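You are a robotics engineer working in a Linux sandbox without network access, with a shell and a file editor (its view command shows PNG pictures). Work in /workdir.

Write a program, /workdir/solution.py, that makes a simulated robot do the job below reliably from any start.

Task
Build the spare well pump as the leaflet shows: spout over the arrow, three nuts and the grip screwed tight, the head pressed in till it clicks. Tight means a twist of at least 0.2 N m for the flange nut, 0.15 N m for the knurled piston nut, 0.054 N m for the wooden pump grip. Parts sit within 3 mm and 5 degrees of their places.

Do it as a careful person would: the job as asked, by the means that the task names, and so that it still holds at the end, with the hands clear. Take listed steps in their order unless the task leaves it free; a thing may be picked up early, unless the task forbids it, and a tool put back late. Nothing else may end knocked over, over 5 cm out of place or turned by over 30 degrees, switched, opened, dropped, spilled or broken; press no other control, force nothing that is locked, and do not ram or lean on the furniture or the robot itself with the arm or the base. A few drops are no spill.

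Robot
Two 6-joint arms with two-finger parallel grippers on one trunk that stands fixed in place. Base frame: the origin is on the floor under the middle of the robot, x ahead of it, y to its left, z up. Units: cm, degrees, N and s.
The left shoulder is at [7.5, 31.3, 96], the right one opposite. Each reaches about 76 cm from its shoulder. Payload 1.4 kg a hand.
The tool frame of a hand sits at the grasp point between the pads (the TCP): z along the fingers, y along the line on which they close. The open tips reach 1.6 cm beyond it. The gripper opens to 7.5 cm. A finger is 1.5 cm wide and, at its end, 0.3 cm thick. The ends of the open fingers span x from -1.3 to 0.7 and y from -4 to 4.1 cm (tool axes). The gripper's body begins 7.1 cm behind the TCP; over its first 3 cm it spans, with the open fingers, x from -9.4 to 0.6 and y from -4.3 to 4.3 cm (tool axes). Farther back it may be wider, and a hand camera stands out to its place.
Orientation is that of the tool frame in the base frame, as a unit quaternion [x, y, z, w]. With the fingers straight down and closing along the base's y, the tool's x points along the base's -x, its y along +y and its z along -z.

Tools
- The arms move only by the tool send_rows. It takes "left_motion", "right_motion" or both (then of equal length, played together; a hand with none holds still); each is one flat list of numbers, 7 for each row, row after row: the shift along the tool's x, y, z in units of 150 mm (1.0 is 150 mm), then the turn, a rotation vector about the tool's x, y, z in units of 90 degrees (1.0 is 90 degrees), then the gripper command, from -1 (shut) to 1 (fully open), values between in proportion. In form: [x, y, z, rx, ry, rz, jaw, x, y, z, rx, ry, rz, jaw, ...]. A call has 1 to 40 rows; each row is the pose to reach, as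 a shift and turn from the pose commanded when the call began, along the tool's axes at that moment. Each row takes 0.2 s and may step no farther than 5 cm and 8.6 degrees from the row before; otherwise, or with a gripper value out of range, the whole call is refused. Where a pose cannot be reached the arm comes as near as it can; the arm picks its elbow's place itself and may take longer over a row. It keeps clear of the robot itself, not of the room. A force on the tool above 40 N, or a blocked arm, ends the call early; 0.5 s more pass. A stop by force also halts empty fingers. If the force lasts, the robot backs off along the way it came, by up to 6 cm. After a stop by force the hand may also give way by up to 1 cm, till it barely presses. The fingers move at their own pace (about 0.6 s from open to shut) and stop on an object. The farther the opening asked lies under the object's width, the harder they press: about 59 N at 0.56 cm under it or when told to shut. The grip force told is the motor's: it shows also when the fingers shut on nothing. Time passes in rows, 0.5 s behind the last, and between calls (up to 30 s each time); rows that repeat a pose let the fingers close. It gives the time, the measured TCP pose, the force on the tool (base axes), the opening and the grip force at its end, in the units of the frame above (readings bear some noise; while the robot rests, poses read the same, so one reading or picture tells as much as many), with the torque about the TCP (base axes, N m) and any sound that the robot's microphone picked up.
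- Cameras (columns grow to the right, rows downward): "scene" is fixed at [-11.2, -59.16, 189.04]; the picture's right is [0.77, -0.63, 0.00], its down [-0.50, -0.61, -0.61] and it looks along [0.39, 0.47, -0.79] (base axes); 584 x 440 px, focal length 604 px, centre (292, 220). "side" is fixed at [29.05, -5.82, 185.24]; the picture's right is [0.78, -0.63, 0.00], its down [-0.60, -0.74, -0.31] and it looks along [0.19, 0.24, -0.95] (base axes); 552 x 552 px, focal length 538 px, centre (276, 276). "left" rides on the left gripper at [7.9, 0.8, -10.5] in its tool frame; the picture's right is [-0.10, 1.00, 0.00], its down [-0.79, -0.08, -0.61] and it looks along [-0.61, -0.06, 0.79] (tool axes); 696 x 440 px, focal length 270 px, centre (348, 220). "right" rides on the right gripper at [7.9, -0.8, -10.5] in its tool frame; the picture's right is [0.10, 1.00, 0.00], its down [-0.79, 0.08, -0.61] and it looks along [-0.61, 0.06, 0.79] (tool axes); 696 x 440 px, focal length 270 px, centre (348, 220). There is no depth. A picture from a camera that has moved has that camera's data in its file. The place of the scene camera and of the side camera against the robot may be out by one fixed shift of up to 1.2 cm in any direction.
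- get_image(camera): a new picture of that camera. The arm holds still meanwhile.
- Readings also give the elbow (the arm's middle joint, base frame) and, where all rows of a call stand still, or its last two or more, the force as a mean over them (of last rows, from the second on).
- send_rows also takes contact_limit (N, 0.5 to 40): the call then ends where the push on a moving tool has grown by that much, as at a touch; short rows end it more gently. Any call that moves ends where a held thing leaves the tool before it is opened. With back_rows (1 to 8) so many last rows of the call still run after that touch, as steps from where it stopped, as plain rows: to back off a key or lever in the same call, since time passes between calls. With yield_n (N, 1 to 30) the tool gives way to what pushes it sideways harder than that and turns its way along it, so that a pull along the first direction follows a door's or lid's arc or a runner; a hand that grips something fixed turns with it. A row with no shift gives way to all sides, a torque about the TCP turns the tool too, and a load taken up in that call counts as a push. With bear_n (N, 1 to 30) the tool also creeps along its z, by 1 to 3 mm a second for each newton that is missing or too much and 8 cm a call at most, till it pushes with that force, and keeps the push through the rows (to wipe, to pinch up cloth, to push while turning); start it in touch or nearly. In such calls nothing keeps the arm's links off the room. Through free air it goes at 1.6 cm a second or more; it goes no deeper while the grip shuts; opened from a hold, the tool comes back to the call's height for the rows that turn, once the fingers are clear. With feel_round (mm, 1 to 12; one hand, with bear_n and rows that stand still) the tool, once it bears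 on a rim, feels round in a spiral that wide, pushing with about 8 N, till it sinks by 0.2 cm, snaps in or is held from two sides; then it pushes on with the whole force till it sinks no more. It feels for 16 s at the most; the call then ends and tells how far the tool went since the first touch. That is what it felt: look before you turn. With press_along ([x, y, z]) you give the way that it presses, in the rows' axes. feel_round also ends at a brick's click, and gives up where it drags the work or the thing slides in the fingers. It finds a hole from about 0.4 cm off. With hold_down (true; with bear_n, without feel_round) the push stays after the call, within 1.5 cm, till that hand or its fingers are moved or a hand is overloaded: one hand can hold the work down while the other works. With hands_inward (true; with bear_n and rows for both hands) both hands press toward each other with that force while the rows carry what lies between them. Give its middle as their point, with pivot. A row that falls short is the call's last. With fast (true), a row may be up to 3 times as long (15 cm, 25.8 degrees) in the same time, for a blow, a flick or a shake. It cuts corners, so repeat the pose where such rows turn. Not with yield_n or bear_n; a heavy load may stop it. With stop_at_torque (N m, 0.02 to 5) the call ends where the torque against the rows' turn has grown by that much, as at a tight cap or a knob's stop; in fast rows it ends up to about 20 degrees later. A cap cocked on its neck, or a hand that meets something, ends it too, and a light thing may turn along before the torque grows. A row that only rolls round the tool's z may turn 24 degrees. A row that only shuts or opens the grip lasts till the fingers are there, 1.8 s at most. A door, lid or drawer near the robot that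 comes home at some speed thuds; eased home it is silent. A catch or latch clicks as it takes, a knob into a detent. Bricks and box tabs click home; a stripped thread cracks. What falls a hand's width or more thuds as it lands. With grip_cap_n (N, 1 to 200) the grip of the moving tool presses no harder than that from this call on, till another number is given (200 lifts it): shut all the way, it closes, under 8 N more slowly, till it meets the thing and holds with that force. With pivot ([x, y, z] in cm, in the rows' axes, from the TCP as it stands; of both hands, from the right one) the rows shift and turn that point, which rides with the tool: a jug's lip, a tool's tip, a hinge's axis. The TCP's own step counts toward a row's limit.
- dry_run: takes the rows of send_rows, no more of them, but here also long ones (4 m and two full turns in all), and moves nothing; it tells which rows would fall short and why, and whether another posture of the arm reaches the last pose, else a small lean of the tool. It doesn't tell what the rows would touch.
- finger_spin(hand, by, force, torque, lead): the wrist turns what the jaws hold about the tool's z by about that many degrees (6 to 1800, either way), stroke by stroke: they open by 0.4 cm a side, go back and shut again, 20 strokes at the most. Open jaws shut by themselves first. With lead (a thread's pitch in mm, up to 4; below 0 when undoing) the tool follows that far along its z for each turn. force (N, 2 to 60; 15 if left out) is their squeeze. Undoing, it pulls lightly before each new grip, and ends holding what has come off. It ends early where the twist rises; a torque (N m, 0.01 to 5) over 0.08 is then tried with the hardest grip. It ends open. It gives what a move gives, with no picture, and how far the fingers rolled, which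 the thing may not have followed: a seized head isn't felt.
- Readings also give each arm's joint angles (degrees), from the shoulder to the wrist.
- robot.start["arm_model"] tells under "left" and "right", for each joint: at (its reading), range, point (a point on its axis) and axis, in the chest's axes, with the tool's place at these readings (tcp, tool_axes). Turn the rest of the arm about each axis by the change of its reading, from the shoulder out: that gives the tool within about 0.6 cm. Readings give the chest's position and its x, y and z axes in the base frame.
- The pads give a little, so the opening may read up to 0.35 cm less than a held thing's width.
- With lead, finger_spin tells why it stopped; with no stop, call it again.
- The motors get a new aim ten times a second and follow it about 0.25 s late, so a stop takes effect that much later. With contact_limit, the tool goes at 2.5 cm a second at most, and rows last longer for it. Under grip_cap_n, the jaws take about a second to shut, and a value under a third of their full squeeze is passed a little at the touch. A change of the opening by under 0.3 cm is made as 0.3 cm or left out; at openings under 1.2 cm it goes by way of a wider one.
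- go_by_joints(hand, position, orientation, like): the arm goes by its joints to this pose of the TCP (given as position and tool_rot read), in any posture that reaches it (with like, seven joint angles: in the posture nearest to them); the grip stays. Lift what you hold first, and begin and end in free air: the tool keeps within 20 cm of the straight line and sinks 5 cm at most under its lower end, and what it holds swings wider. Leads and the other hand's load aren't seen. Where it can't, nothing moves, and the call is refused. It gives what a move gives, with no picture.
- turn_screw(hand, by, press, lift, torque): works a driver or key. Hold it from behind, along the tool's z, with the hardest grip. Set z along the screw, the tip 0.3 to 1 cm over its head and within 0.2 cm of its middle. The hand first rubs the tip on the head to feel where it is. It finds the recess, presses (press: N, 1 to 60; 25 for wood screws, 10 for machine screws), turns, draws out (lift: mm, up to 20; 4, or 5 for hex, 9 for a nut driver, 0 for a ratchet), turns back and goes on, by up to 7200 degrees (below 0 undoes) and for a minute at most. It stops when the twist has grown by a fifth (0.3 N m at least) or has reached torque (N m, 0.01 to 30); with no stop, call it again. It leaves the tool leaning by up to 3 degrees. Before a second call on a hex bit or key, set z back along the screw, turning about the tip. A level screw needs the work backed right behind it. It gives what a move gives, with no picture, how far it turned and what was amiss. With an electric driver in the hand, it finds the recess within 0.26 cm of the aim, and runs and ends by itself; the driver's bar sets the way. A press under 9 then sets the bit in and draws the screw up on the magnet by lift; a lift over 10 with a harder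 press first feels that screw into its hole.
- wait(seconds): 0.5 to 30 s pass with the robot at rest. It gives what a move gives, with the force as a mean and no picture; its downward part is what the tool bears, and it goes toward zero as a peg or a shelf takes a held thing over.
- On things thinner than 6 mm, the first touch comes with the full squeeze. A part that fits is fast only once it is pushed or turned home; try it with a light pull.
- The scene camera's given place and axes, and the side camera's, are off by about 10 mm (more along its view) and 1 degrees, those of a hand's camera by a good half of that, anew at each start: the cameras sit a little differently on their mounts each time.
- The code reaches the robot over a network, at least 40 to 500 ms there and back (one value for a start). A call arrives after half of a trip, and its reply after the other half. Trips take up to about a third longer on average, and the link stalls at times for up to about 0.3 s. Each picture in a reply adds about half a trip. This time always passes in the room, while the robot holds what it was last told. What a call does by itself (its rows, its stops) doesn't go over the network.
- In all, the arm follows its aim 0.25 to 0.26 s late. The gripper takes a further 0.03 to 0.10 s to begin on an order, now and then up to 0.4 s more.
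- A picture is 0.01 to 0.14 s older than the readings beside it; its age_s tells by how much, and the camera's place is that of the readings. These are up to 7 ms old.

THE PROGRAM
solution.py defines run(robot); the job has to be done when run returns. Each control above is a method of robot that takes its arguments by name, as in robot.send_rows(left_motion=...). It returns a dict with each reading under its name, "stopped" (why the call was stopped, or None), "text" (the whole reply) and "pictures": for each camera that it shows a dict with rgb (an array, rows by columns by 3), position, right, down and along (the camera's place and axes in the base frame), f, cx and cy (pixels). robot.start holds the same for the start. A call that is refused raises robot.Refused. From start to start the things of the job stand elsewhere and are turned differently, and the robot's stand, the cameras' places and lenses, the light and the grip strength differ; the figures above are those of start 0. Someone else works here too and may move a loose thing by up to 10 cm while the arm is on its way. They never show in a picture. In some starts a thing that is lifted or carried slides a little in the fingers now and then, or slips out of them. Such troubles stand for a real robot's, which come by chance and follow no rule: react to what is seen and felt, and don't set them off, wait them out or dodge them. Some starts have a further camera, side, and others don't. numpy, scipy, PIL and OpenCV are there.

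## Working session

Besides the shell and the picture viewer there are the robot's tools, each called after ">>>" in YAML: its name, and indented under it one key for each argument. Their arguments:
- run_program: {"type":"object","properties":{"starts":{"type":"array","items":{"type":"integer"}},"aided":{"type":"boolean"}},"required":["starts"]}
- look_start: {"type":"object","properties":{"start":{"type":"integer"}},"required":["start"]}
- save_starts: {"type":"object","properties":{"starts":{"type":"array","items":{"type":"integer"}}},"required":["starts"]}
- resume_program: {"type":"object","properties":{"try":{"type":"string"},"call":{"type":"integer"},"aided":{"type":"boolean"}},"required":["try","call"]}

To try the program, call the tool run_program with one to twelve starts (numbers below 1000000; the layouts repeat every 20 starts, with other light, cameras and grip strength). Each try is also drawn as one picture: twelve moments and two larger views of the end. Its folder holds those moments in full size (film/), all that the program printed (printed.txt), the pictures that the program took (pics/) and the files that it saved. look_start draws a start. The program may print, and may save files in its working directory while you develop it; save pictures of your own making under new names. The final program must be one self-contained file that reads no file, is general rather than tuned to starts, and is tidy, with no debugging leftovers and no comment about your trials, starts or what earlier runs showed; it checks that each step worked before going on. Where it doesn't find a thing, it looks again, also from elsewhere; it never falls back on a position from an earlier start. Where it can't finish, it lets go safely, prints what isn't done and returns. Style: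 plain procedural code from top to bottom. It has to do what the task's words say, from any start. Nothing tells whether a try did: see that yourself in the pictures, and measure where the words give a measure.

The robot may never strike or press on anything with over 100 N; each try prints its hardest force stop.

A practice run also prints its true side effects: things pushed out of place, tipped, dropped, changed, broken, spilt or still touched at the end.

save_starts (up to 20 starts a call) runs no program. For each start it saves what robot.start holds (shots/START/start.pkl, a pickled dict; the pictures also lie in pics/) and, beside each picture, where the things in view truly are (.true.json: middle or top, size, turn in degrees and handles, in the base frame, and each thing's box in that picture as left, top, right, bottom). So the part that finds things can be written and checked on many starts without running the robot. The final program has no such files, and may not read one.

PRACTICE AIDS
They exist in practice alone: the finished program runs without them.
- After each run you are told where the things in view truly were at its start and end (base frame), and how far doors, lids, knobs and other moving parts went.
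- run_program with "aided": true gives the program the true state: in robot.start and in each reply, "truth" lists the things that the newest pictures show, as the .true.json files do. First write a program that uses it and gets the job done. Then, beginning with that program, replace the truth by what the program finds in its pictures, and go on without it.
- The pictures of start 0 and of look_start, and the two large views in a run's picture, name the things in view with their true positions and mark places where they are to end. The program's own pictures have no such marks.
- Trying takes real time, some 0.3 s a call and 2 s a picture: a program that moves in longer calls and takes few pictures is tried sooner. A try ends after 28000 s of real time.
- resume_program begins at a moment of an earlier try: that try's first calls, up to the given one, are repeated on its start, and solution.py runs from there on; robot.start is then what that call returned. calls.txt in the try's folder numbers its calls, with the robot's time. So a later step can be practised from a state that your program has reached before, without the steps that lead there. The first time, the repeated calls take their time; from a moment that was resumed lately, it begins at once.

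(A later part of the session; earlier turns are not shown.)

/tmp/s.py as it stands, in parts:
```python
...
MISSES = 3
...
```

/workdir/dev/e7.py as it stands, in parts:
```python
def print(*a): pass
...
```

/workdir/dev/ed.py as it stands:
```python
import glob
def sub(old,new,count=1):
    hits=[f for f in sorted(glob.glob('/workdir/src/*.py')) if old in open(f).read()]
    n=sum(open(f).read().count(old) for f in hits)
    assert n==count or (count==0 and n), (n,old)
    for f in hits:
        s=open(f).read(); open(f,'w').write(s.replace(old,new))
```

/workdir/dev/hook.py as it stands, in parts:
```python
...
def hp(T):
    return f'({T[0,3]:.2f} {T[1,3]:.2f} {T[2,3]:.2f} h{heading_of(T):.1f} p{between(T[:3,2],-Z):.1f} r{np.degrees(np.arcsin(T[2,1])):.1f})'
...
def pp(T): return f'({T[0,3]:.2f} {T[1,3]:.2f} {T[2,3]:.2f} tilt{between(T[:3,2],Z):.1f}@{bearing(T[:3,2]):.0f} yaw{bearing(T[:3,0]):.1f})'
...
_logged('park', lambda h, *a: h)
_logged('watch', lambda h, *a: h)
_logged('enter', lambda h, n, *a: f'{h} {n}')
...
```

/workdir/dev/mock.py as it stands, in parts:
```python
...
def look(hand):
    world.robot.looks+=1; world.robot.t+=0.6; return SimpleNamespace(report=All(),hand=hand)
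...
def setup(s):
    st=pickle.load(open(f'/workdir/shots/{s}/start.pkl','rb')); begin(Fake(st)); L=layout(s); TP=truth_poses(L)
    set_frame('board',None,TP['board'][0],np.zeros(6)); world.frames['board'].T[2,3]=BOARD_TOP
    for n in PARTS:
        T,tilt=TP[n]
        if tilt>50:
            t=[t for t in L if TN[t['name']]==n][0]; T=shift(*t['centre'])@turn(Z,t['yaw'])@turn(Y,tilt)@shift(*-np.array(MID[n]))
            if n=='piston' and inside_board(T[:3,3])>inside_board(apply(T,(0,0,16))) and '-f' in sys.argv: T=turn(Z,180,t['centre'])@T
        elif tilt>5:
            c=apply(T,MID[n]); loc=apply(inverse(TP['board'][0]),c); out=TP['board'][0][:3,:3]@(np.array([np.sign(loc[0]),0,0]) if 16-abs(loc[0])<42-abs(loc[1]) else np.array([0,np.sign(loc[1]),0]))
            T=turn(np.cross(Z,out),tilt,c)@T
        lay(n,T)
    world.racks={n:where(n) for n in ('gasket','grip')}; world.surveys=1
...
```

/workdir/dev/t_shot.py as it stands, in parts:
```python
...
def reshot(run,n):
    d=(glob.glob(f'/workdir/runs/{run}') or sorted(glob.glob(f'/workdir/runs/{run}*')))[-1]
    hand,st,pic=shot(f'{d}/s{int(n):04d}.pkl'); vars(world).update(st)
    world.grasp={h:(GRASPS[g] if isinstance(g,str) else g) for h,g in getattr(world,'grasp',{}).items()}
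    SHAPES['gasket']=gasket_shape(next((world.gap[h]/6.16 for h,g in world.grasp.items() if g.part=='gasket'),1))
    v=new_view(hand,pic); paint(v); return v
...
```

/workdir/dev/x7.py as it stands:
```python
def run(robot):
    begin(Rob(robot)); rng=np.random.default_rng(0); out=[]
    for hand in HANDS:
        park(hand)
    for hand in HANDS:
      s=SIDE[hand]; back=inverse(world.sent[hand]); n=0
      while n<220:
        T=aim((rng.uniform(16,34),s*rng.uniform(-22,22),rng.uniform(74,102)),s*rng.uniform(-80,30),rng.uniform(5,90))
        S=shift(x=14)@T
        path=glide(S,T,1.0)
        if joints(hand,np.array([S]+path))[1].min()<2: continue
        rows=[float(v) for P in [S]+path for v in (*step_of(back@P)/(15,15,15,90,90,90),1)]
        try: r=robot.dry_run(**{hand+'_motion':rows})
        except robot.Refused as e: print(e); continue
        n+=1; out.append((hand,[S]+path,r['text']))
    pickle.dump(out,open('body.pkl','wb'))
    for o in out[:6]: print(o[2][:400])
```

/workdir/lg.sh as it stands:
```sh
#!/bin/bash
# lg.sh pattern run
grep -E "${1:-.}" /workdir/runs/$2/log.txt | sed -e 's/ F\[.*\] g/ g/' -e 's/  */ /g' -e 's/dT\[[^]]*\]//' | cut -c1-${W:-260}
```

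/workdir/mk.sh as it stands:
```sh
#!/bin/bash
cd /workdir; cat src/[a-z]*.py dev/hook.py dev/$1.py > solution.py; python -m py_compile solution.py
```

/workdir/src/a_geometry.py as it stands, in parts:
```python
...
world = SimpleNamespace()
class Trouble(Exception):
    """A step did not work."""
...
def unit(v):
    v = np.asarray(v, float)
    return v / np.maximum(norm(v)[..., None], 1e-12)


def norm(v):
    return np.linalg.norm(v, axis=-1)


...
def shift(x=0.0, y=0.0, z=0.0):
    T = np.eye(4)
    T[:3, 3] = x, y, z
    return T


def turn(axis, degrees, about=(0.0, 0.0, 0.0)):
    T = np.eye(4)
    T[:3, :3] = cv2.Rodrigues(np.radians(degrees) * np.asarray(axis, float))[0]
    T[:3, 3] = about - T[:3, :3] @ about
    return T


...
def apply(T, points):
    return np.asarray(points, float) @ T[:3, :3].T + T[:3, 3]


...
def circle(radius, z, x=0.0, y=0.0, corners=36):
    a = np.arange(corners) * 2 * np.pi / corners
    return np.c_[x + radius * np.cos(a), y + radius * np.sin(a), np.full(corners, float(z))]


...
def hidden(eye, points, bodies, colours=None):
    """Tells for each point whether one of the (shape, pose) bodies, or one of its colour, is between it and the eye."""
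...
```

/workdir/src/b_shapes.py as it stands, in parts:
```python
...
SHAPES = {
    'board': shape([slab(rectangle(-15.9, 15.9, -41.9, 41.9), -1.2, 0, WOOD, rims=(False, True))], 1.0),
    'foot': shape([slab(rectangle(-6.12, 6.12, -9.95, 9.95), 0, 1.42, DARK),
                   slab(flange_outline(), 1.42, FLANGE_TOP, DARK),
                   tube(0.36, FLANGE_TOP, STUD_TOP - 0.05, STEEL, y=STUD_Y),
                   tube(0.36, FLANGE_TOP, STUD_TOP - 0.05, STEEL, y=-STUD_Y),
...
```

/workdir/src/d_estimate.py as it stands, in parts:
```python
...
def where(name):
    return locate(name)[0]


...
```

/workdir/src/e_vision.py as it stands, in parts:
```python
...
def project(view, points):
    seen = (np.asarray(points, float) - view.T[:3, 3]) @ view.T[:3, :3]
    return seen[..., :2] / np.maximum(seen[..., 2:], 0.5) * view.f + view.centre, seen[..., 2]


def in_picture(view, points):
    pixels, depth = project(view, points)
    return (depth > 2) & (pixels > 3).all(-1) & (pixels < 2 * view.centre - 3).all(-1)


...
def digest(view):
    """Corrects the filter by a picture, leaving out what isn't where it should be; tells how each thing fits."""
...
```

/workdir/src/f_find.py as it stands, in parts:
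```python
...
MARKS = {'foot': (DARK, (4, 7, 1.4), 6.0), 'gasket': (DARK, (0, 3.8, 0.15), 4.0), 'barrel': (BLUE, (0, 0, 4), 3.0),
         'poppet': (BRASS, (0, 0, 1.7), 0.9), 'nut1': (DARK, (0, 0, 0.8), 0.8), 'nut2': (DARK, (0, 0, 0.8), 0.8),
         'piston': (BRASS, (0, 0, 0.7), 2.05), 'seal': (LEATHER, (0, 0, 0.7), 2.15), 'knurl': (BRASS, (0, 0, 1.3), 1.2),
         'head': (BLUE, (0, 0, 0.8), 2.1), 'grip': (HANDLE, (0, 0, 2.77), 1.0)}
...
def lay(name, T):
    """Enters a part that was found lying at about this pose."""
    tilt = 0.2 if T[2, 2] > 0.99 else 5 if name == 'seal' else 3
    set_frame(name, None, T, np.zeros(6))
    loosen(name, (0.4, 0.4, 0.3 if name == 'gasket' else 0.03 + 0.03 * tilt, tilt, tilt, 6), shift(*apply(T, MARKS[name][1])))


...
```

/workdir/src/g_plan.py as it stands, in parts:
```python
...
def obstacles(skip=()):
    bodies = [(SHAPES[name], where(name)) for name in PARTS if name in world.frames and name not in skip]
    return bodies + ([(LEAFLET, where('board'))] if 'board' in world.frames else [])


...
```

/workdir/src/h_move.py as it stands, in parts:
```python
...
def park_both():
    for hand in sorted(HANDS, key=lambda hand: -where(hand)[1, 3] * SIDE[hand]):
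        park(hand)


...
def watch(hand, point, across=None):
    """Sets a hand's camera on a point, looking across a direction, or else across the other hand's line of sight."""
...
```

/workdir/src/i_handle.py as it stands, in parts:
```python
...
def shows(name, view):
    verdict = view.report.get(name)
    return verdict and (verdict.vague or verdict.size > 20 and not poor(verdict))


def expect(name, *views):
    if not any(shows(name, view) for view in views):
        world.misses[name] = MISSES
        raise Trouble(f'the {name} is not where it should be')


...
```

View /workdir/v/a.png

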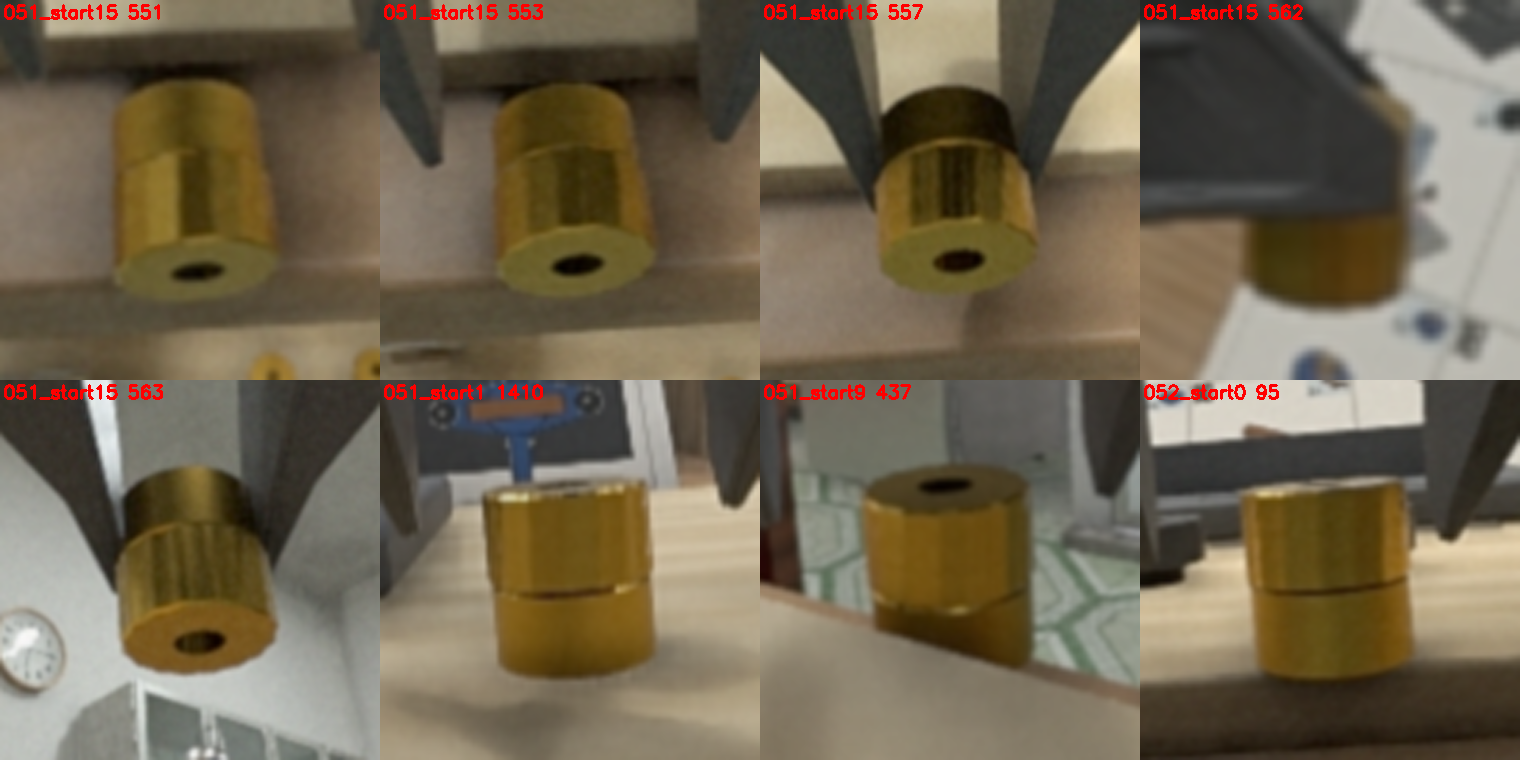

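```bash
cd /workdir; cat > dev/t_kn2.py <<'E'
exec(open('/workdir/dev/t_shot.py').read().split("if __name__")[0])
def profile(v,T):
    zs=np.arange(0.79,1.8,0.05)
    pts=apply(T,np.array([circle(1.2,z) for z in zs])); mid=pts[len(zs)//2]
    out=unit(mid-apply(T,(0,0,1.29))); eye=v.T[:3,3]
    ok=((out*unit(eye-mid)).sum(1)>0.25)&~hidden(eye,mid+0.1*out,v.hands+obstacles(['knurl'])+[(SHAPES['board'],where('board'))])&in_picture(v,mid)
    if ok.sum()<3: return None
    tones=cv2.remap(v.tone,project(v,pts[:,ok])[0].astype(np.float32),None,cv2.INTER_LINEAR)
    return norm(np.diff(tones,axis=0)).mean(1),ok.sum()
for run,n in [a.split(':') for a in sys.argv[1:]]:
    v=reshot(run,n); r=digest(v); p=profile(v,where('knurl'))
    if p: print(run,n,f"d{norm(v.T[:3,3]-where('knurl')[:3,3]):.0f} met{r['knurl'].met:.2f}",p[1],(p[0]*1000).round().astype(int), f'{p[0][5:10].sum()/p[0][10:15].sum():.2f}')
E
python dev/t_kn2.py 051_start15:551 051_start15:553 051_start15:557 051_start15:563 051_start1:1408 051_start1:1410 051_start9:435 051_start9:437 052_start0:93 052_start0:95; for r in 051_start15 049_start15 052_start2 047_start2; do echo $r; python dev/t_kn2.py $(grep -E "look . .*knur:(1[0-9][0-9]|2[0-9][0-9]|[7-9][0-9])/(9|100)" runs/$r/log.txt | head -8 | sed -e "s/^#\([0-9]*\) .*/$r:\1/"); done
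```

```text
051_start15 551 d15 met1.00 14 [10  5  9  9 10 10 10 13 15 24 27 27 27 15  9  7  6  6  6  6] 0.69
051_start15 553 d13 met1.00 13 [17 17 16 13 13  9 11 13 16 26 42 27 46 37 17 14 10  8  8  9] 0.45
051_start15 557 d12 met1.00 12 [ 15  14  19  17  15  18  16  20  27  77  90  51 128 126  61  33  15  23  23  28] 0.35
051_start15 563 d12 met0.96 13 [ 7  9 11 11 11 12 13 17 20 29 47 49 98 71 34 20 15 22 18 18] 0.31
051_start1 1408 d18 met0.99 14 [ 4  3  3  5 15 20 71 78 50 64 20 13  6  4  4  5  5  5  5  5] 5.98
051_start1 1410 d16 met0.97 14 [  4   4   6   4  14  35 102  88 101  77  23  17   6   5   5   8   7   4   6   8] 7.24
051_start9 435 d17 met0.98 14 [12 12 11 16 25 51 59 38 52 32 15 10  8  7  7  7  7  7  6  7] 5.01
051_start9 437 d14 met0.97 14 [30 17 12 12 16 40 92 55 65 53 24 12  8  7  7  6  6  8  8  7] 5.20
052_start0 93 d16 met0.99 14 [  9   9   7  13  17  54  99  43 107  52  19  13   7   6  10  10  10  13  13  10] 6.41
052_start0 95 d14 met0.96 14 [ 10   8   6   7  14  24  78  98 102  77  23  16   8   8  12  10  11  12  12  10] 5.71
051_start15
051_start15 55 d7 met1.00 5 [ 23  35  30  21  24  16  16  21  24  12  68 197 185  60  15  13  11   6  14  11] 0.17
051_start15 72 d7 met1.00 4 [ 25  26  31  32  49  24  21  23  19  10  30 253 106 193  18  17  15  15   9   5] 0.16
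051_start15 234 d42 met0.92 15 [ 6  5  6  6  6  9  7  6  8 10 16 17 15 17 16 12  7  6  6  5] 0.51
051_start15 250 d42 met0.92 15 [ 6  6  4  7  6  7  7  7  8 11 18 14 15 15 14 10  7  6  4  5] 0.52
051_start15 259 d42 met0.89 15 [ 3  6  5  5  6  6  6  8 10 13 18 14 16 14 13 11  8  7  5  4] 0.59
051_start15 262 d42 met0.90 15 [ 6  8  6  4  6  6  6  7  9 13 15 12 14 12 10 10  6  6  7  5] 0.65
051_start15 279 d7 met0.90 4 [ 17  19  19  16  19  23  18  16  21  16  52 360 175 269  17  21  18  16  34  16] 0.11
051_start15 288 d22 met0.92 14 [ 5  4  4  4  4  4  4  6  8 19 34 38 37 42 27 11  8  6  5  7] 0.23
049_start15
049_start15 56 d7 met1.00 4 [ 32  24  24  23  15  13  18  14  12  42 252  81 307  18  10   7  12   7  12   9] 0.15
049_start15 58 d7 met1.00 3 [  5  66 273  47  28  23  38   9  16  24 293 128 340  12  24  10   7  14  17  13] 0.14
049_start15 68 d7 met1.00 4 [ 10  23  20  14  26  14  18  13  23  19 193 201 283  41  13   9  26  17  14  20] 0.12
049_start15 297 d42 met0.99 14 [ 7  6  4  6  6  8 11 11 10 11 16 18 12 13 13  9  9  5  5  5] 0.72
049_start15 303 d42 met0.94 14 [ 4  5  5  8  8  5  7 11 12 15 17 12 14 14 13  7  5  4  3  5] 0.72
049_start15 317 d42 met0.97 14 [ 4  7  7  5  7  5  6  6  7 10 20 24 15 16 15  9  7  5  5  6] 0.39
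049_start15 321 d42 met0.95 14 [ 4  6  8  4  6  6  5  6  6  8 20 21 13 13 14 10  6  7  6  6] 0.39
049_start15 324 d42 met0.95 14 [ 6  5  7  5  6  6  4  7  6  9 17 18 12 13 12  8  6  7  6  6] 0.45
052_start2
047_start2
047_start2 105 d54 met0.95 15 [ 7  7  8  8  8  7  8 11 15 20 28 23 19 29 17 10  5  4  4  5] 0.52
047_start2 110 d56 met0.99 14 [ 3  4  3  3  4  6  5 10 14 30 34 19 23 20 12 10  6  6  5  4] 0.61
047_start2 122 d15 met0.96 14 [ 12  10  14  12  13  11  12  10  12  23  68 150  92 104  22   9   9   9   7   7] 0.16
047_start2 127 d17 met0.98 14 [11 14 14 13 11 11  8 10 18 24 94 76 89 59 15  9  5  6  6  5] 0.21
```

```bash
cd /workdir/dev; PYTHONPATH=. python - <<'E'
from ed import sub
sub('''def look_round():''','''def seam_shows(T, view):
    """How sharply the picture changes where the knurled half begins, if the nut is at the pose T."""
    rings = apply(T, [circle(1.2, z) for z in np.linspace(1.04, 1.29, 6)])
    seen = ~hidden(view.T[:3, 3], apply(T, circle(1.25, 1.29)), view.hands + obstacles() + [(SHAPES['board'], where('board'))])
    tones = cv2.remap(view.tone, project(view, rings)[0].astype(np.float32), None, cv2.INTER_LINEAR)
    return norm(np.diff(tones, axis=0))[:, seen].sum()


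def face_knurl():
    """Looks closely at the lying knurled nut, whose model fits either way round, and turns that as its seam shows."""
    middle = apply(where('knurl'), MARKS['knurl'][1])
    hand = 'left' if middle[1] > 0 else 'right'
    watch(hand, middle)
    view = look(hand)
    expect('knurl', view)
    ways = where('knurl'), where('knurl') @ shift(z=2.58) @ turn(X, 180)
    lay('knurl', max(ways, key=lambda T: seam_shows(T, view)))
    digest(view)


def look_round():''')
sub('''                unsure = False
                for name in needed:
                    if world.misses[name] >= MISSES:
                        raise Trouble(f'the {name} is not to be seen')
''','''                for name in needed:
                    if world.misses[name] >= MISSES:
                        raise Trouble(f'the {name} is not to be seen')
                if where('knurl')[2, 2] < 0.5 and not world.misses['knurl']:
                    face_knurl()
                unsure = False
''')
E
cat > t_kn3.py <<'E'
exec(open('/workdir/dev/t_shot.py').read().split("if __name__")[0])
for run,n in [a.split(':') for a in sys.argv[1:]]:
    v=reshot(run,n); r=digest(v); T=where('knurl'); print(run,n,seam_shows(T,v).round(2),seam_shows(T@shift(z=2.58)@turn(X,180),v).round(2))
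E
python t_kn3.py 051_start15:551 051_start15:553 051_start15:288 047_start2:122 047_start2:127 051_start9:435 052_start0:93
python - <<'E'
exec(open('/workdir/dev/mock.py').read().split("if __name__")[0])
for s in (2,15):
    setup(s); park_both(); m=apply(where('knurl'),(0,0,1.3)); hand='left' if m[1]>0 else 'right'
    watch(hand,m); e=where(hand+' lens')[:3,3]; print(s,m,hp(where(hand)),e,norm(e-m), pp(where('knurl')))
E
```

```text
051_start15 551 1.27 1.98
051_start15 553 1.27 2.72
051_start15 288 0.75 3.05
047_start2 122 1.57 8.33
047_start2 127 1.64 6.16
051_start9 435 4.0 0.99
052_start0 93 5.92 1.25
2 [ 38.2 -14.3  73.2] (35.58 -15.25 79.79 h20.0 p35.0 r0.0) [ 24.11 -20.28  83.86] 18.65073725084347 (38.06 -13.01 73.20 tilt90.0@-84 yaw-84.0)
15 [43.  31.  73.2] (40.38 31.95 79.79 h-20.0 p35.0 r0.0) [28.91 36.98 83.86] 18.65073725084345 (43.07 29.70 73.20 tilt90.0@93 yaw93.0)
```

```bash
cd /workdir/dev; python - <<'E'
s=open('mock.py').read()
s=s.replace("T=shift(*t['centre'])@turn(Z,t['yaw'])@turn(Y,tilt)","T=shift(*t['centre'])@turn(Z,185 if n=='knurl' else t['yaw'])@turn(Y,tilt)")
open('mock.py','w').write(s)
E
(python mock.py 2 -v | grep -E "knur|ok|FAIL") & (python mock.py 15 -v | grep -E "knur|ok|FAIL"); wait; cat x6.py; cd ..; sed -i "s/_logged('watch', lambda h, \*a: h)/_logged('watch', lambda h, *a: h)\n_logged('face_knurl', lambda: '')/" dev/hook.py; echo "def run(robot):
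    DEV.fails=2; full(robot)" > dev/x7.py; ./mk.sh x7
```

```text
      begin_strokes left nut1 -5 -80 p60
      begin_strokes right nut2 65 20 p60
   put the knurled nut on
      reach left knurl (42.40 30.95 74.10 h5.0 p0.0 r-0.0)
      set_down knur(49,29)
      reach left knurl (48.93 26.87 75.30 h-105.0 p0.0 r0.0)
   tighten the knurled nut
      begin_strokes left knurl -10 -90 p90
      begin_strokes right knurl 80 30 p70
      begin_strokes left neck -80 -30 p85
15 ok nut1(50,22) nut2(60,34) Dl Dl Dl knur(49,29) sq3 foot [53.76  5.05] -172 t994 calls 387 looks 224 cpu 41
      begin_strokes left nut1 -20 -80 p60
      begin_strokes right nut2 85 25 p50
   put the knurled nut on
      reach left knurl (37.15 -14.39 74.06 h-175.0 p10.0 r0.0)
   tighten the knurled nut
      begin_strokes left knurl -10 -90 p90
      begin_strokes right knurl 100 40 p90
      begin_strokes left neck -80 -30 p85
2 ok pist(54,-16) popp(47,26) seal(54,36) nut2(44,22) nut1(64,-8) Dl Dl sq-0 foot [52.28  4.05] 170 t1007 calls 402 looks 230 cpu 44
def run(robot): DEV.fails=3; full(robot)
```

>>> run_program:
  starts: [0,2,19,15]

```text
start 0: the program ran to its end; ended at 628 s after 405 calls; force stops 0; side effects: none; picture: runs/053_start0/film.png
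truly, at the start (base frame, cm): pump foot middle [67.5, 14.2, 76.4], turned -90.0 degrees; rubber gasket middle [50.8, 43.2, 74.1], turned -90.0 degrees; brass poppet middle [52.3, 24.9, 74.8], turned -108.0 degrees; pump barrel middle [64.2, 43.2, 79.4], turned -90.0 degrees; pump piston middle [48.2, -5.7, 81.4], turned -138.0 degrees; leather seal middle [72.1, -25.2, 73.9], turned -173.0 degrees; flange nut middle [54.0, 16.5, 74.0], turned -28.0 degrees; flange nut middle [53.4, 11.3, 74.0], turned -80.0 degrees; knurled piston nut middle [45.5, 11.9, 74.5], turned -82.0 degrees; pump head middle [64.9, -19.8, 74.6], turned -90.0 degrees; wooden pump grip middle [51.9, -17.8, 75.1], turned -90.0 degrees
truly, at the end (base frame, cm): pump foot middle [52.0, 2.8, 76.4], turned -88.0 degrees; rubber gasket middle [51.3, 2.8, 76.9], turned 93.0 degrees; brass poppet middle [51.4, 2.7, 76.8], turned -161.0 degrees; pump barrel middle [48.7, 2.7, 83.3], turned -88.0 degrees; pump piston middle [57.6, 51.2, 81.4], turned -138.0 degrees; leather seal middle [72.0, -25.3, 73.9], turned -173.0 degrees; flange nut middle [55.8, 28.6, 74.0], turned -37.0 degrees; flange nut middle [51.1, 9.4, 79.4], turned -137.0 degrees; knurled piston nut middle [48.1, 21.2, 74.5], turned -151.0 degrees; pump head middle [64.8, -19.9, 74.6], turned -90.0 degrees; wooden pump grip middle [51.8, -17.9, 75.1], turned -90.0 degrees; pump board middle [60.8, 14.1, 73.2], turned -90.0 degrees; pump leaflet middle [91.0, 10.6, 85.3], turned -89.0 degrees
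While trying to put the second flange nut on: no hand can bring the nut2 to its place.
dev: stop after Trouble('no hand can bring the nut2 to its place')
t 627 calls 405 real 1162

start 2: the program ran to its end; ended at 1185 s after 793 calls; force stops 0; side effects: spare pump grip is still touched; picture: runs/053_start2/film.png
truly, at the start (base frame, cm): pump foot middle [63.6, 19.2, 76.4], turned -94.0 degrees; rubber gasket middle [47.0, 41.0, 74.1], turned -90.0 degrees; brass poppet middle [44.0, 10.6, 74.8], turned 42.0 degrees; pump barrel middle [60.4, 41.0, 79.4], turned -90.0 degrees; pump piston middle [66.1, -3.5, 81.4], turned 167.0 degrees; leather seal middle [45.9, 1.8, 73.9], turned -79.0 degrees; flange nut middle [53.0, 3.6, 74.0], turned 124.0 degrees; flange nut middle [51.8, 20.9, 74.0], turned -34.0 degrees; knurled piston nut middle [38.2, -14.3, 73.2], turned -84.0 degrees; pump head middle [61.0, -22.0, 74.6], turned -90.0 degrees; wooden pump grip middle [48.0, -20.0, 75.1], turned -90.0 degrees; pump board middle [57.0, 12.0, 73.2], turned -90.0 degrees
truly, at the end (base frame, cm): pump foot middle [52.2, 4.6, 76.4], turned -88.0 degrees; rubber gasket middle [51.5, 4.5, 76.9], turned 92.0 degrees; brass poppet middle [51.5, 4.5, 76.8], turned -13.0 degrees; pump barrel middle [48.9, 4.4, 83.3], turned -87.0 degrees; pump piston middle [51.6, 4.5, 87.6], turned -4.0 degrees; leather seal middle [51.4, 4.6, 81.4], turned -2.0 degrees; flange nut middle [51.8, -2.0, 78.7], turned 135.0 degrees; flange nut middle [51.2, 11.1, 78.7], turned -142.0 degrees; knurled piston nut middle [51.5, 4.6, 82.3], turned -2.0 degrees; pump head middle [51.6, 4.5, 90.3], turned -80.0 degrees; wooden pump grip middle [51.8, 4.4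, 96.3], turned -135.0 degrees; pump board middle [57.0, 11.9, 73.2], turned -90.0 degrees; pump leaflet middle [85.2, 11.1, 85.3], turned -86.0 degrees
dev: real-time cap
t 1185 calls 794 real 2931

start 19: the program ran to its end; ended at 737 s after 439 calls; force stops 0; side effects: none; picture: runs/053_start19/film.png
truly, at the start (base frame, cm): pump foot middle [57.3, 13.4, 76.4], turned -90.0 degrees; rubber gasket middle [40.5, 42.3, 74.1], turned -90.0 degrees; brass poppet middle [33.5, 15.0, 73.6], turned 135.0 degrees; pump barrel middle [53.9, 42.4, 79.4], turned -90.0 degrees; pump piston middle [59.3, -40.1, 73.2], turned 147.0 degrees; leather seal middle [61.5, -8.2, 73.9], turned -93.0 degrees; flange nut middle [45.2, 12.0, 74.0], turned 138.0 degrees; flange nut middle [44.7, 20.5, 74.0], turned -60.0 degrees; knurled piston nut middle [59.8, -14.0, 74.5], turned 121.0 degrees; pump head middle [54.9, -20.6, 74.6], turned -90.0 degrees; wooden pump grip middle [41.9, -18.7, 75.1], turned -90.0 degrees; pump board middle [50.7, 13.3, 73.2], turned -90.0 degrees
truly, at the end (base frame, cm): pump foot middle [50.3, 4.9, 76.4], turned -95.0 degrees; rubber gasket middle [49.6, 4.8, 76.9], turned 85.0 degrees; brass poppet middle [49.8, 4.9, 76.8], turned 146.0 degrees; pump barrel middle [47.1, 5.1, 83.3], turned -95.0 degrees; pump piston middle [59.3, -40.1, 73.2], turned 147.0 degrees; leather seal middle [48.7, -14.5, 73.9], turned -83.0 degrees; flange nut middle [50.3, 11.5, 78.7], turned 28.0 degrees; flange nut middle [49.1, -1.6, 78.7], turned -99.0 degrees; knurled piston nut middle [59.7, -14.0, 74.5], turned 121.0 degrees; pump head middle [54.9, -20.6, 74.6], turned -90.0 degrees; wooden pump grip middle [41.9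, -18.7, 75.1], turned -90.0 degrees; pump board middle [50.7, 13.3, 73.2], turned -90.0 degrees
While trying to put the piston in: the piston is out of reach.
dev: stop after Trouble('the piston is out of reach')
t 737 calls 439 real 1578

start 15: the program ran to its end; ended at 1218 s after 872 calls; force stops 0; side effects: spare pump grip is still touched; picture: runs/053_start15/film.png
truly, at the start (base frame, cm): pump foot middle [68.6, 17.0, 76.4], turned -90.0 degrees; rubber gasket middle [52.0, 46.0, 74.1], turned -90.0 degrees; brass poppet middle [54.6, 27.5, 74.8], turned 8.0 degrees; pump barrel middle [65.4, 46.0, 79.4], turned -90.0 degrees; pump piston middle [47.8, -21.9, 81.4], turned -37.0 degrees; leather seal middle [68.5, -25.8, 73.6], turned -172.0 degrees; flange nut middle [52.7, 14.7, 74.0], turned 115.0 degrees; flange nut middle [56.5, 9.6, 74.0], turned -150.0 degrees; knurled piston nut middle [43.0, 31.0, 73.2], turned 93.0 degrees; pump head middle [66.0, -17.0, 74.6], turned -90.0 degrees; wooden pump grip middle [53.0, -15.0, 75.1], turned -90.0 degrees
truly, at the end (base frame, cm): pump foot middle [52.6, 5.2, 76.4], turned -87.0 degrees; rubber gasket middle [51.9, 5.1, 76.9], turned 93.0 degrees; brass poppet middle [52.0, 5.1, 76.8], turned -43.0 degrees; pump barrel middle [49.2, 5.0, 83.3], turned -87.0 degrees; pump piston middle [51.9, 5.1, 87.6], turned -145.0 degrees; leather seal middle [51.8, 5.2, 81.4], turned 125.0 degrees; flange nut middle [51.7, 11.7, 78.7], turned 5.0 degrees; flange nut middle [52.3, -1.5, 78.7], turned 92.0 degrees; knurled piston nut middle [51.9, 5.1, 82.3], turned 6.0 degrees; pump head middle [51.9, 5.1, 90.2], turned -71.0 degrees; wooden pump grip middle [52.0, 5.0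, 96.4], turned -135.0 degrees; pump board middle [62.0, 16.9, 73.2], turned -90.0 degrees; pump leaflet middle [92.0, 19.4, 85.3], turned -90.0 degrees
While trying to lay the gasket on: the gasket has slipped out of the left hand.
dev: real-time cap
t 1218 calls 873 real 2923
```

```bash
cd /workdir; for s in 2 15 0 19; do echo "--- $s"; W=200 ./lg.sh "^(>>>>|!!!!|==|    [a-z]+[0-9]? depth|>> felt)" 053_start$s | tr '\n' '|' | sed -e 's/|>>>>/\n>>>>/g' -e 's/|>> felt [a-z]* / /g' | cut -c1-420; echo; done
```

```text
--- 2
== survey1 call 20 t 29 real 61
>>>> bring the foot within reach|== s0 call 150 t 192 real 442
>>>> lay the gasket on| gasket depth 2.90 (0.02 -0.05 3.50 tilt0.3@-116 yaw-180.0)|== s1 call 178 t 226 real 518
>>>> put the poppet in| poppet depth 1.62 (-0.10 0.05 1.88 tilt0.8@2 yaw129.3)|== s2 call 207 t 260 real 574
>>>> set the barrel on| barrel depth 2.56 (-0.03 0.04 3.84 tilt0.4@-36 yaw-0.3)|== s3 call 240 t 296 real 644
>>>> put the first flange nut on| nut1 depth 1.03 (-0.04 -6.65 5.37 tilt0.5@-161 yaw120.7)|== s4 call 279 t 334 real 716
>>>> put the second flange nut on| nut2 depth 1.00 (-0.02 6.60 5.40 tilt0.5@-180 yaw-126.8)|== s5 call 306 t 364 real 787
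>>>> tighten the flange nuts nut1 -0.01 nut1 0.04 nut1 0.23 nut1 0.35 nut1 0.45 nut2 0.42 nut2 0.40| barrel depth 2.59 (-0.02 0.02 3.81 tilt0.2@-30 yaw0.1)|== s6 call 429 t 634 real 1531
>>>> put the piston in| piston depth 10.22 (-0.04 0.05 6.05 tilt0.4@-79 yaw-137.6)|== s7 call 462 t 668 real 1593
>>>> put the seal on| seal depth 15.05 (-0.05 0.06 7.49 tilt0.8@-73 yaw122.6)|== s8 call 494 t 704 real 1654
>>>> put the knurled nut on| knurl depth 14.10 (0.03 0.03 8.42 tilt0.4@-97 yaw132.9)|== s9 call 537 t 751 real 1709
>>>> tighten the knurled nut knurl 0.16 knurl 0.20 knurl 0.29 knurl 0.29| knurl depth 14.82 (0.03 -0.06 7.70 tilt0.6@-142 yaw123.8)|== s10 call 677 t 984 real 2281
>>>> press the head in| head depth 6.94 (-0.03 -0.01 15.59 tilt0.3@-58 yaw-170.2)|== s11 call 718 t 1029 real 2404
>>>> screw the grip on grip 0.01|!!!! Stop() ['screw_on_grip', 'three_strokes', 'send', 'send']|

--- 15
== survey1 call 20 t 29 real 57
>>>> bring the foot within reach|== s0 call 119 t 155 real 375
>>>> lay the gasket on|!!!! Trouble('the gasket has slipped out of the left hand') ['lay_in', 'bring_in', 'fetch', 'pick', 'go', 'play', '<genexpr>', 'send', 'send']|== survey2 call 147 t 193 real 432
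>>>> lay the gasket on| gasket depth 2.92 (0.01 -0.02 3.48 tilt0.3@-151 yaw0.1)|== s1 call 181 t 234 real 527
>>>> put the poppet in| poppet depth 1.61 (-0.07 -0.07 1.89 tilt0.6@-39 yaw127.8)|== s2 call 210 t 266 real 577
>>>> set the barrel on| barrel depth 2.65 (0.07 0.12 3.75 tilt0.6@-105 yaw0.3)|== s3 call 243 t 302 real 654
>>>> put the first flange nut on| nut1 depth 1.06 (-0.04 -6.62 5.34 tilt0.8@155 yaw122.0)|== s4 call 277 t 339 real 722
>>>> put the second flange nut on| nut2 depth 1.03 (0.01 6.59 5.37 tilt0.5@-32 yaw122.2)|== s5 call 324 t 400 real 849
>>>> tighten the flange nuts nut1 0.12 nut1 0.09 nut1 0.37 nut1 0.65 nut2 0.01 nut2 0.06 nut2 0.04 nut2 0.09 nut2 0.12 nut2 0.56 nut2 0.34| barrel depth 2.62 (0.05 0.01 3.78 tilt0.1@-20 yaw0.2)|== s6 call 482 t 680 real 1657
>>>> put the piston in| piston depth 10.20 (0.00 0.07 6.04 tilt0.2@101 yaw-156.1)|== s7 call 521 t 722 real 1704
>>>> put the seal on| seal depth 15.05 (-0.01 0.11 7.50 tilt0.5@71 yaw151.6)|== s8 call 557 t 761 real 1789
>>>> put the knurled nut on| knurl depth 14.10 (0.04 0.12 8.45 tilt0.2@124 yaw131.4)|== s9 call 609 t 822 real 1907
>>>> tighten the knurled nut knurl 0.10 knurl 0.05 knurl 0.03 knurl 0.11 knurl 0.29 knurl 0.40| knurl depth 14.98 (0.05 -0.14 7.55 tilt0.5@19 yaw136.3)|== s10 call 765 t 1064 real 2494
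>>>> press the head in| head depth 6.92 (0.08 -0.04 15.61 tilt0.1@173 yaw-163.1)|== s11 call 816 t 1117 real 2630
>>>> screw the grip on|!!!! Stop() ['screw_on_grip', 'three_strokes', 'send', 'send']|

--- 0
== survey1 call 20 t 35 real 66
>>>> bring the foot within reach|== s0 call 136 t 223 real 464
>>>> lay the gasket on| gasket depth 2.88 (0.04 -0.01 3.52 tilt0.3@-171 yaw-0.2)|== s1 call 173 t 274 real 571
>>>> put the poppet in| poppet depth 1.54 (-0.07 0.10 1.96 tilt1.2@-90 yaw129.3)|== s2 call 206 t 320 real 656
>>>> set the barrel on| barrel depth 2.60 (0.05 -0.01 3.80 tilt0.2@-149 yaw0.0)|== s3 call 247 t 376 real 743
>>>> put the first flange nut on| nut1 depth 0.99 (-0.04 -6.62 5.41 tilt0.8@-178 yaw123.2)|== s4 call 286 t 428 real 839
>>>> put the second flange nut on|!!!! Trouble('no hand can bring the nut2 to its place') ['put_on_nut', 'bring_in', 'fetch']|== survey2 call 356 t 545 real 1013
>>>> put the second flange nut on|!!!! Trouble('no hand can bring the nut2 to its place') ['put_on_nut', 'bring_in', 'fetch']|

--- 19
== survey1 call 22 t 38 real 68
>>>> bring the foot within reach|== s0 call 88 t 149 real 316
>>>> lay the gasket on| gasket depth 2.90 (-0.05 0.06 3.50 tilt0.3@-142 yaw-0.3)|== s1 call 132 t 208 real 470
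>>>> put the poppet in| poppet depth 1.55 (-0.16 -0.01 1.95 tilt1.1@92 yaw-164.8)|== s2 call 165 t 251 real 544
>>>> set the barrel on| barrel depth 2.57 (-0.03 -0.01 3.83 tilt0.1@18 yaw-0.3)|== s3 call 201 t 302 real 636
>>>> put the first flange nut on| nut1 depth 1.03 (-0.02 -6.62 5.37 tilt0.6@147 yaw131.2)|== s4 call 244 t 358 real 722
>>>> put the second flange nut on| nut2 depth 1.01 (-0.01 6.59 5.39 tilt0.8@-144 yaw-169.2)|== s5 call 280 t 407 real 818
>>>> tighten the flange nuts nut1 -0.02 nut1 -0.00 nut1 0.07 nut1 0.24 nut1 0.41 nut1 0.42 nut2 0.55 nut2 0.54| barrel depth 2.58 (-0.03 0.01 3.82 tilt0.1@-10 yaw-0.0)|== s6 call 409 t 691 real 1519
>>>> put the piston in|!!!! Trouble('the piston is out of reach') ['insert_piston', 'bring_in', 'fetch', 'move_aside', 'stand_piston']|== survey2 call 439 t 737 real 1577
>>>> put the piston in|!!!! Trouble('the piston is out of reach') ['insert_piston', 'bring_in', 'fetch', 'move_aside', 'stand_piston']|
```

```bash
cd /workdir; sed -n '/second flange nut on/,$p' runs/053_start0/log.txt | grep -E "^(>>|!!|    )" | grep -v -E "park|expect" | cut -c1-150 | head -50; echo; sed -n '/put the piston in/,$p' runs/053_start19/log.txt | grep -E "^(>>|!!|    )" | grep -v -E "park|expect" | cut -c1-150 | head -30; grep -E "^    (piston|poppet)" runs/053_start19/log.txt; sed -n '/lay the gasket/,/!!!!/p' runs/053_start15/log.txt | head -14 | sed -e 's/  */ /g' | cut -c1-330
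```

```text
>>>> put the second flange nut on
>> reach left nut2 (48.88 29.87 75.09 h-67.1 p50.0 r-0.2)
>> set_down left nut2
>> lay nut2 (56.53 29.19 73.16 tilt0.0@0 yaw-9.9)
>> reach left nut2 (56.13 29.00 75.04 h-10.1 p50.0 r0.0)
>> set_down left nut2
>> lay nut2 (56.56 29.19 73.16 tilt0.0@0 yaw0.0)
>> reach left nut2 (56.19 29.06 75.04 h1.1 p50.0 r-0.0)
>> set_down left nut2
>> lay nut2 (56.54 29.20 73.16 tilt0.0@0 yaw-0.3)
!!!! Trouble('no hand can bring the nut2 to its place') ['put_on_nut', 'bring_in', 'fetch']
>> free_hands 
>> search []
>> search []
>> search []
    foot (52.18 3.44 73.30 tilt0.2@147 yaw-177.5) None 
    gasket (52.13 3.43 76.81 tilt0.2@25 yaw-177.7) foot 
    barrel (52.12 3.47 77.12 tilt0.1@86 yaw-177.5) foot 
    poppet (52.23 3.37 75.25 tilt0.8@75 yaw-48.2) foot 
    nut1 (51.92 10.05 78.69 tilt0.8@48 yaw-54.3) foot 
    nut2 (56.64 29.20 73.18 tilt0.0@-46 yaw0.1) None 
    piston (58.22 51.85 73.18 tilt0.3@4 yaw-3.1) None 
    seal (72.77 -24.62 73.17 tilt0.1@2 yaw0.6) None 
    knurl (48.82 21.86 73.24 tilt0.3@59 yaw-63.9) None 
    head (65.54 -19.19 73.24 tilt0.6@114 yaw1.8) None 
    grip (52.56 -17.21 73.25 tilt0.5@-55 yaw-179.1) None 
>>>> put the second flange nut on
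>> reach left nut2 (55.97 29.20 75.04 h0.1 p50.0 r0.0)
>> set_down left nut2
>> lay nut2 (56.46 29.21 73.16 tilt0.0@0 yaw0.1)
>> reach left nut2 (55.96 29.12 75.03 h1.4 p50.0 r-0.0)
>> set_down left nut2
>> lay nut2 (56.43 29.21 73.16 tilt0.0@0 yaw-0.2)
>> reach left nut2 (55.99 29.01 75.03 h0.8 p50.0 r-0.0)
>> set_down left nut2
>> lay nut2 (56.40 29.21 73.16 tilt0.0@0 yaw0.0)
!!!! Trouble('no hand can bring the nut2 to its place') ['put_on_nut', 'bring_in', 'fetch']

>>>> put the piston in
!!!! Trouble('the piston is out of reach') ['insert_piston', 'bring_in', 'fetch', 'move_aside', 'stand_piston']
>> free_hands 
>> search []
>> search []
>> search ['piston']
>> lay piston (60.05 -31.68 74.07 tilt96.0@-89 yaw91.5)
    foot (50.91 5.09 73.29 tilt0.0@-166 yaw174.5) None 
    gasket (50.95 5.01 76.79 tilt0.2@24 yaw174.3) foot 
    barrel (50.93 5.08 77.11 tilt0.1@175 yaw174.5) foot 
    poppet (51.05 5.11 75.24 tilt1.0@-101 yaw10.7) foot 
    nut1 (51.54 11.69 77.87 tilt0.1@63 yaw-54.3) foot 
    nut2 (50.30 -1.50 77.86 tilt1.8@89 yaw5.3) foot 
    piston (59.98 -31.79 74.18 tilt95.5@-88 yaw89.3) None 
    seal (49.70 -14.33 73.26 tilt0.2@-76 yaw6.8) None 
    knurl (60.80 -13.86 73.19 tilt0.3@8 yaw-0.9) None 
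    head (55.91 -20.48 73.24 tilt0.4@102 yaw-0.4) None 
    grip (42.91 -18.52 73.25 tilt0.2@-38 yaw-179.6) None 
>>>> put the piston in
!!!! Trouble('the piston is out of reach') ['insert_piston', 'bring_in', 'fetch', 'move_aside', 'stand_piston']
    poppet (34.73 15.31 72.05 tilt0.0@-11 yaw0.5) None 
    piston (60.05 -31.80 74.16 tilt96.0@-88 yaw94.5) None 
    poppet depth 1.55 (-0.16 -0.01 1.95 tilt1.1@92 yaw-164.8)
    poppet (51.05 5.11 75.24 tilt1.0@-101 yaw10.7) foot 
    piston (59.98 -31.79 74.18 tilt95.5@-88 yaw89.3) None 
>>>> lay the gasket on
>> reach left gasket (51.82 45.98 75.27 h89.7 p24.8 r-0.0)
>> park right
#120 t160 l n17 (51.88 44.35 79.01 h89.6 p24.3 r-0.2) lag[-0.01 0.1 0.04] [-0.4 0. -0.3] F[-3.8, -1.2, 1.1] T[0.01, -0.01, -0.04] g7.47/0.1 
#121 look l dT[ 0.01 -0.04 0.01 0.11 0.16 -0.29] boar:483/100 barr:1091/93 gask:1004/97 left:293/100 |
>> expect gasket 1004/0.97/0.97
#122 t161 l n2 (51.83 45.32 76.68 h89.9 p24.6 r-0.4) lag[ 0.09 -0.04 0.05] [-0.2 -0.4 -0.1] F[0.3, 0.3, 1.1] T[-0.03, 0.01, 0.02] g7.47/0.1 
#123 look l dT[ 0.07 -0.07 -0.02 0.15 0.14 0.1 ] boar:462/96 barr:820/87 gask:1114/83 left:293/100 |
#124 t162 l n1 (51.74 45.97 75.34 h89.9 p24.6 r0.0) lag[-0.01 -0.02 0.07] [-0.2 0. -0.2] F[-1.5, -0.2, 0.7] T[-0.01, 0.02, 0.02] g7.47/0.2 
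#125 t164 l n3 (51.73 46.02 75.34 h90.0 p24.6 r-0.0) lag[-0.01 0.03 0.07] [-0.2 -0. -0.1] F[0.8, -0.6, 0.6] T[-0.03, 0.0, 0.04] g5.4/4.3 stopped in row 3 (left hand): the held thing left the tool; the commanded pose is now the measured one 
!!!! Trouble('the gasket has slipped out of the left hand') ['lay_in', 'bring_in', 'fetch', 'pick', 'go', 'play', '<genexpr>', 'send', 'send']
>>>> lay the gasket on
>> reach left gasket (51.46 45.81 75.28 h90.1 p24.9 r-0.1)
>> park right
```

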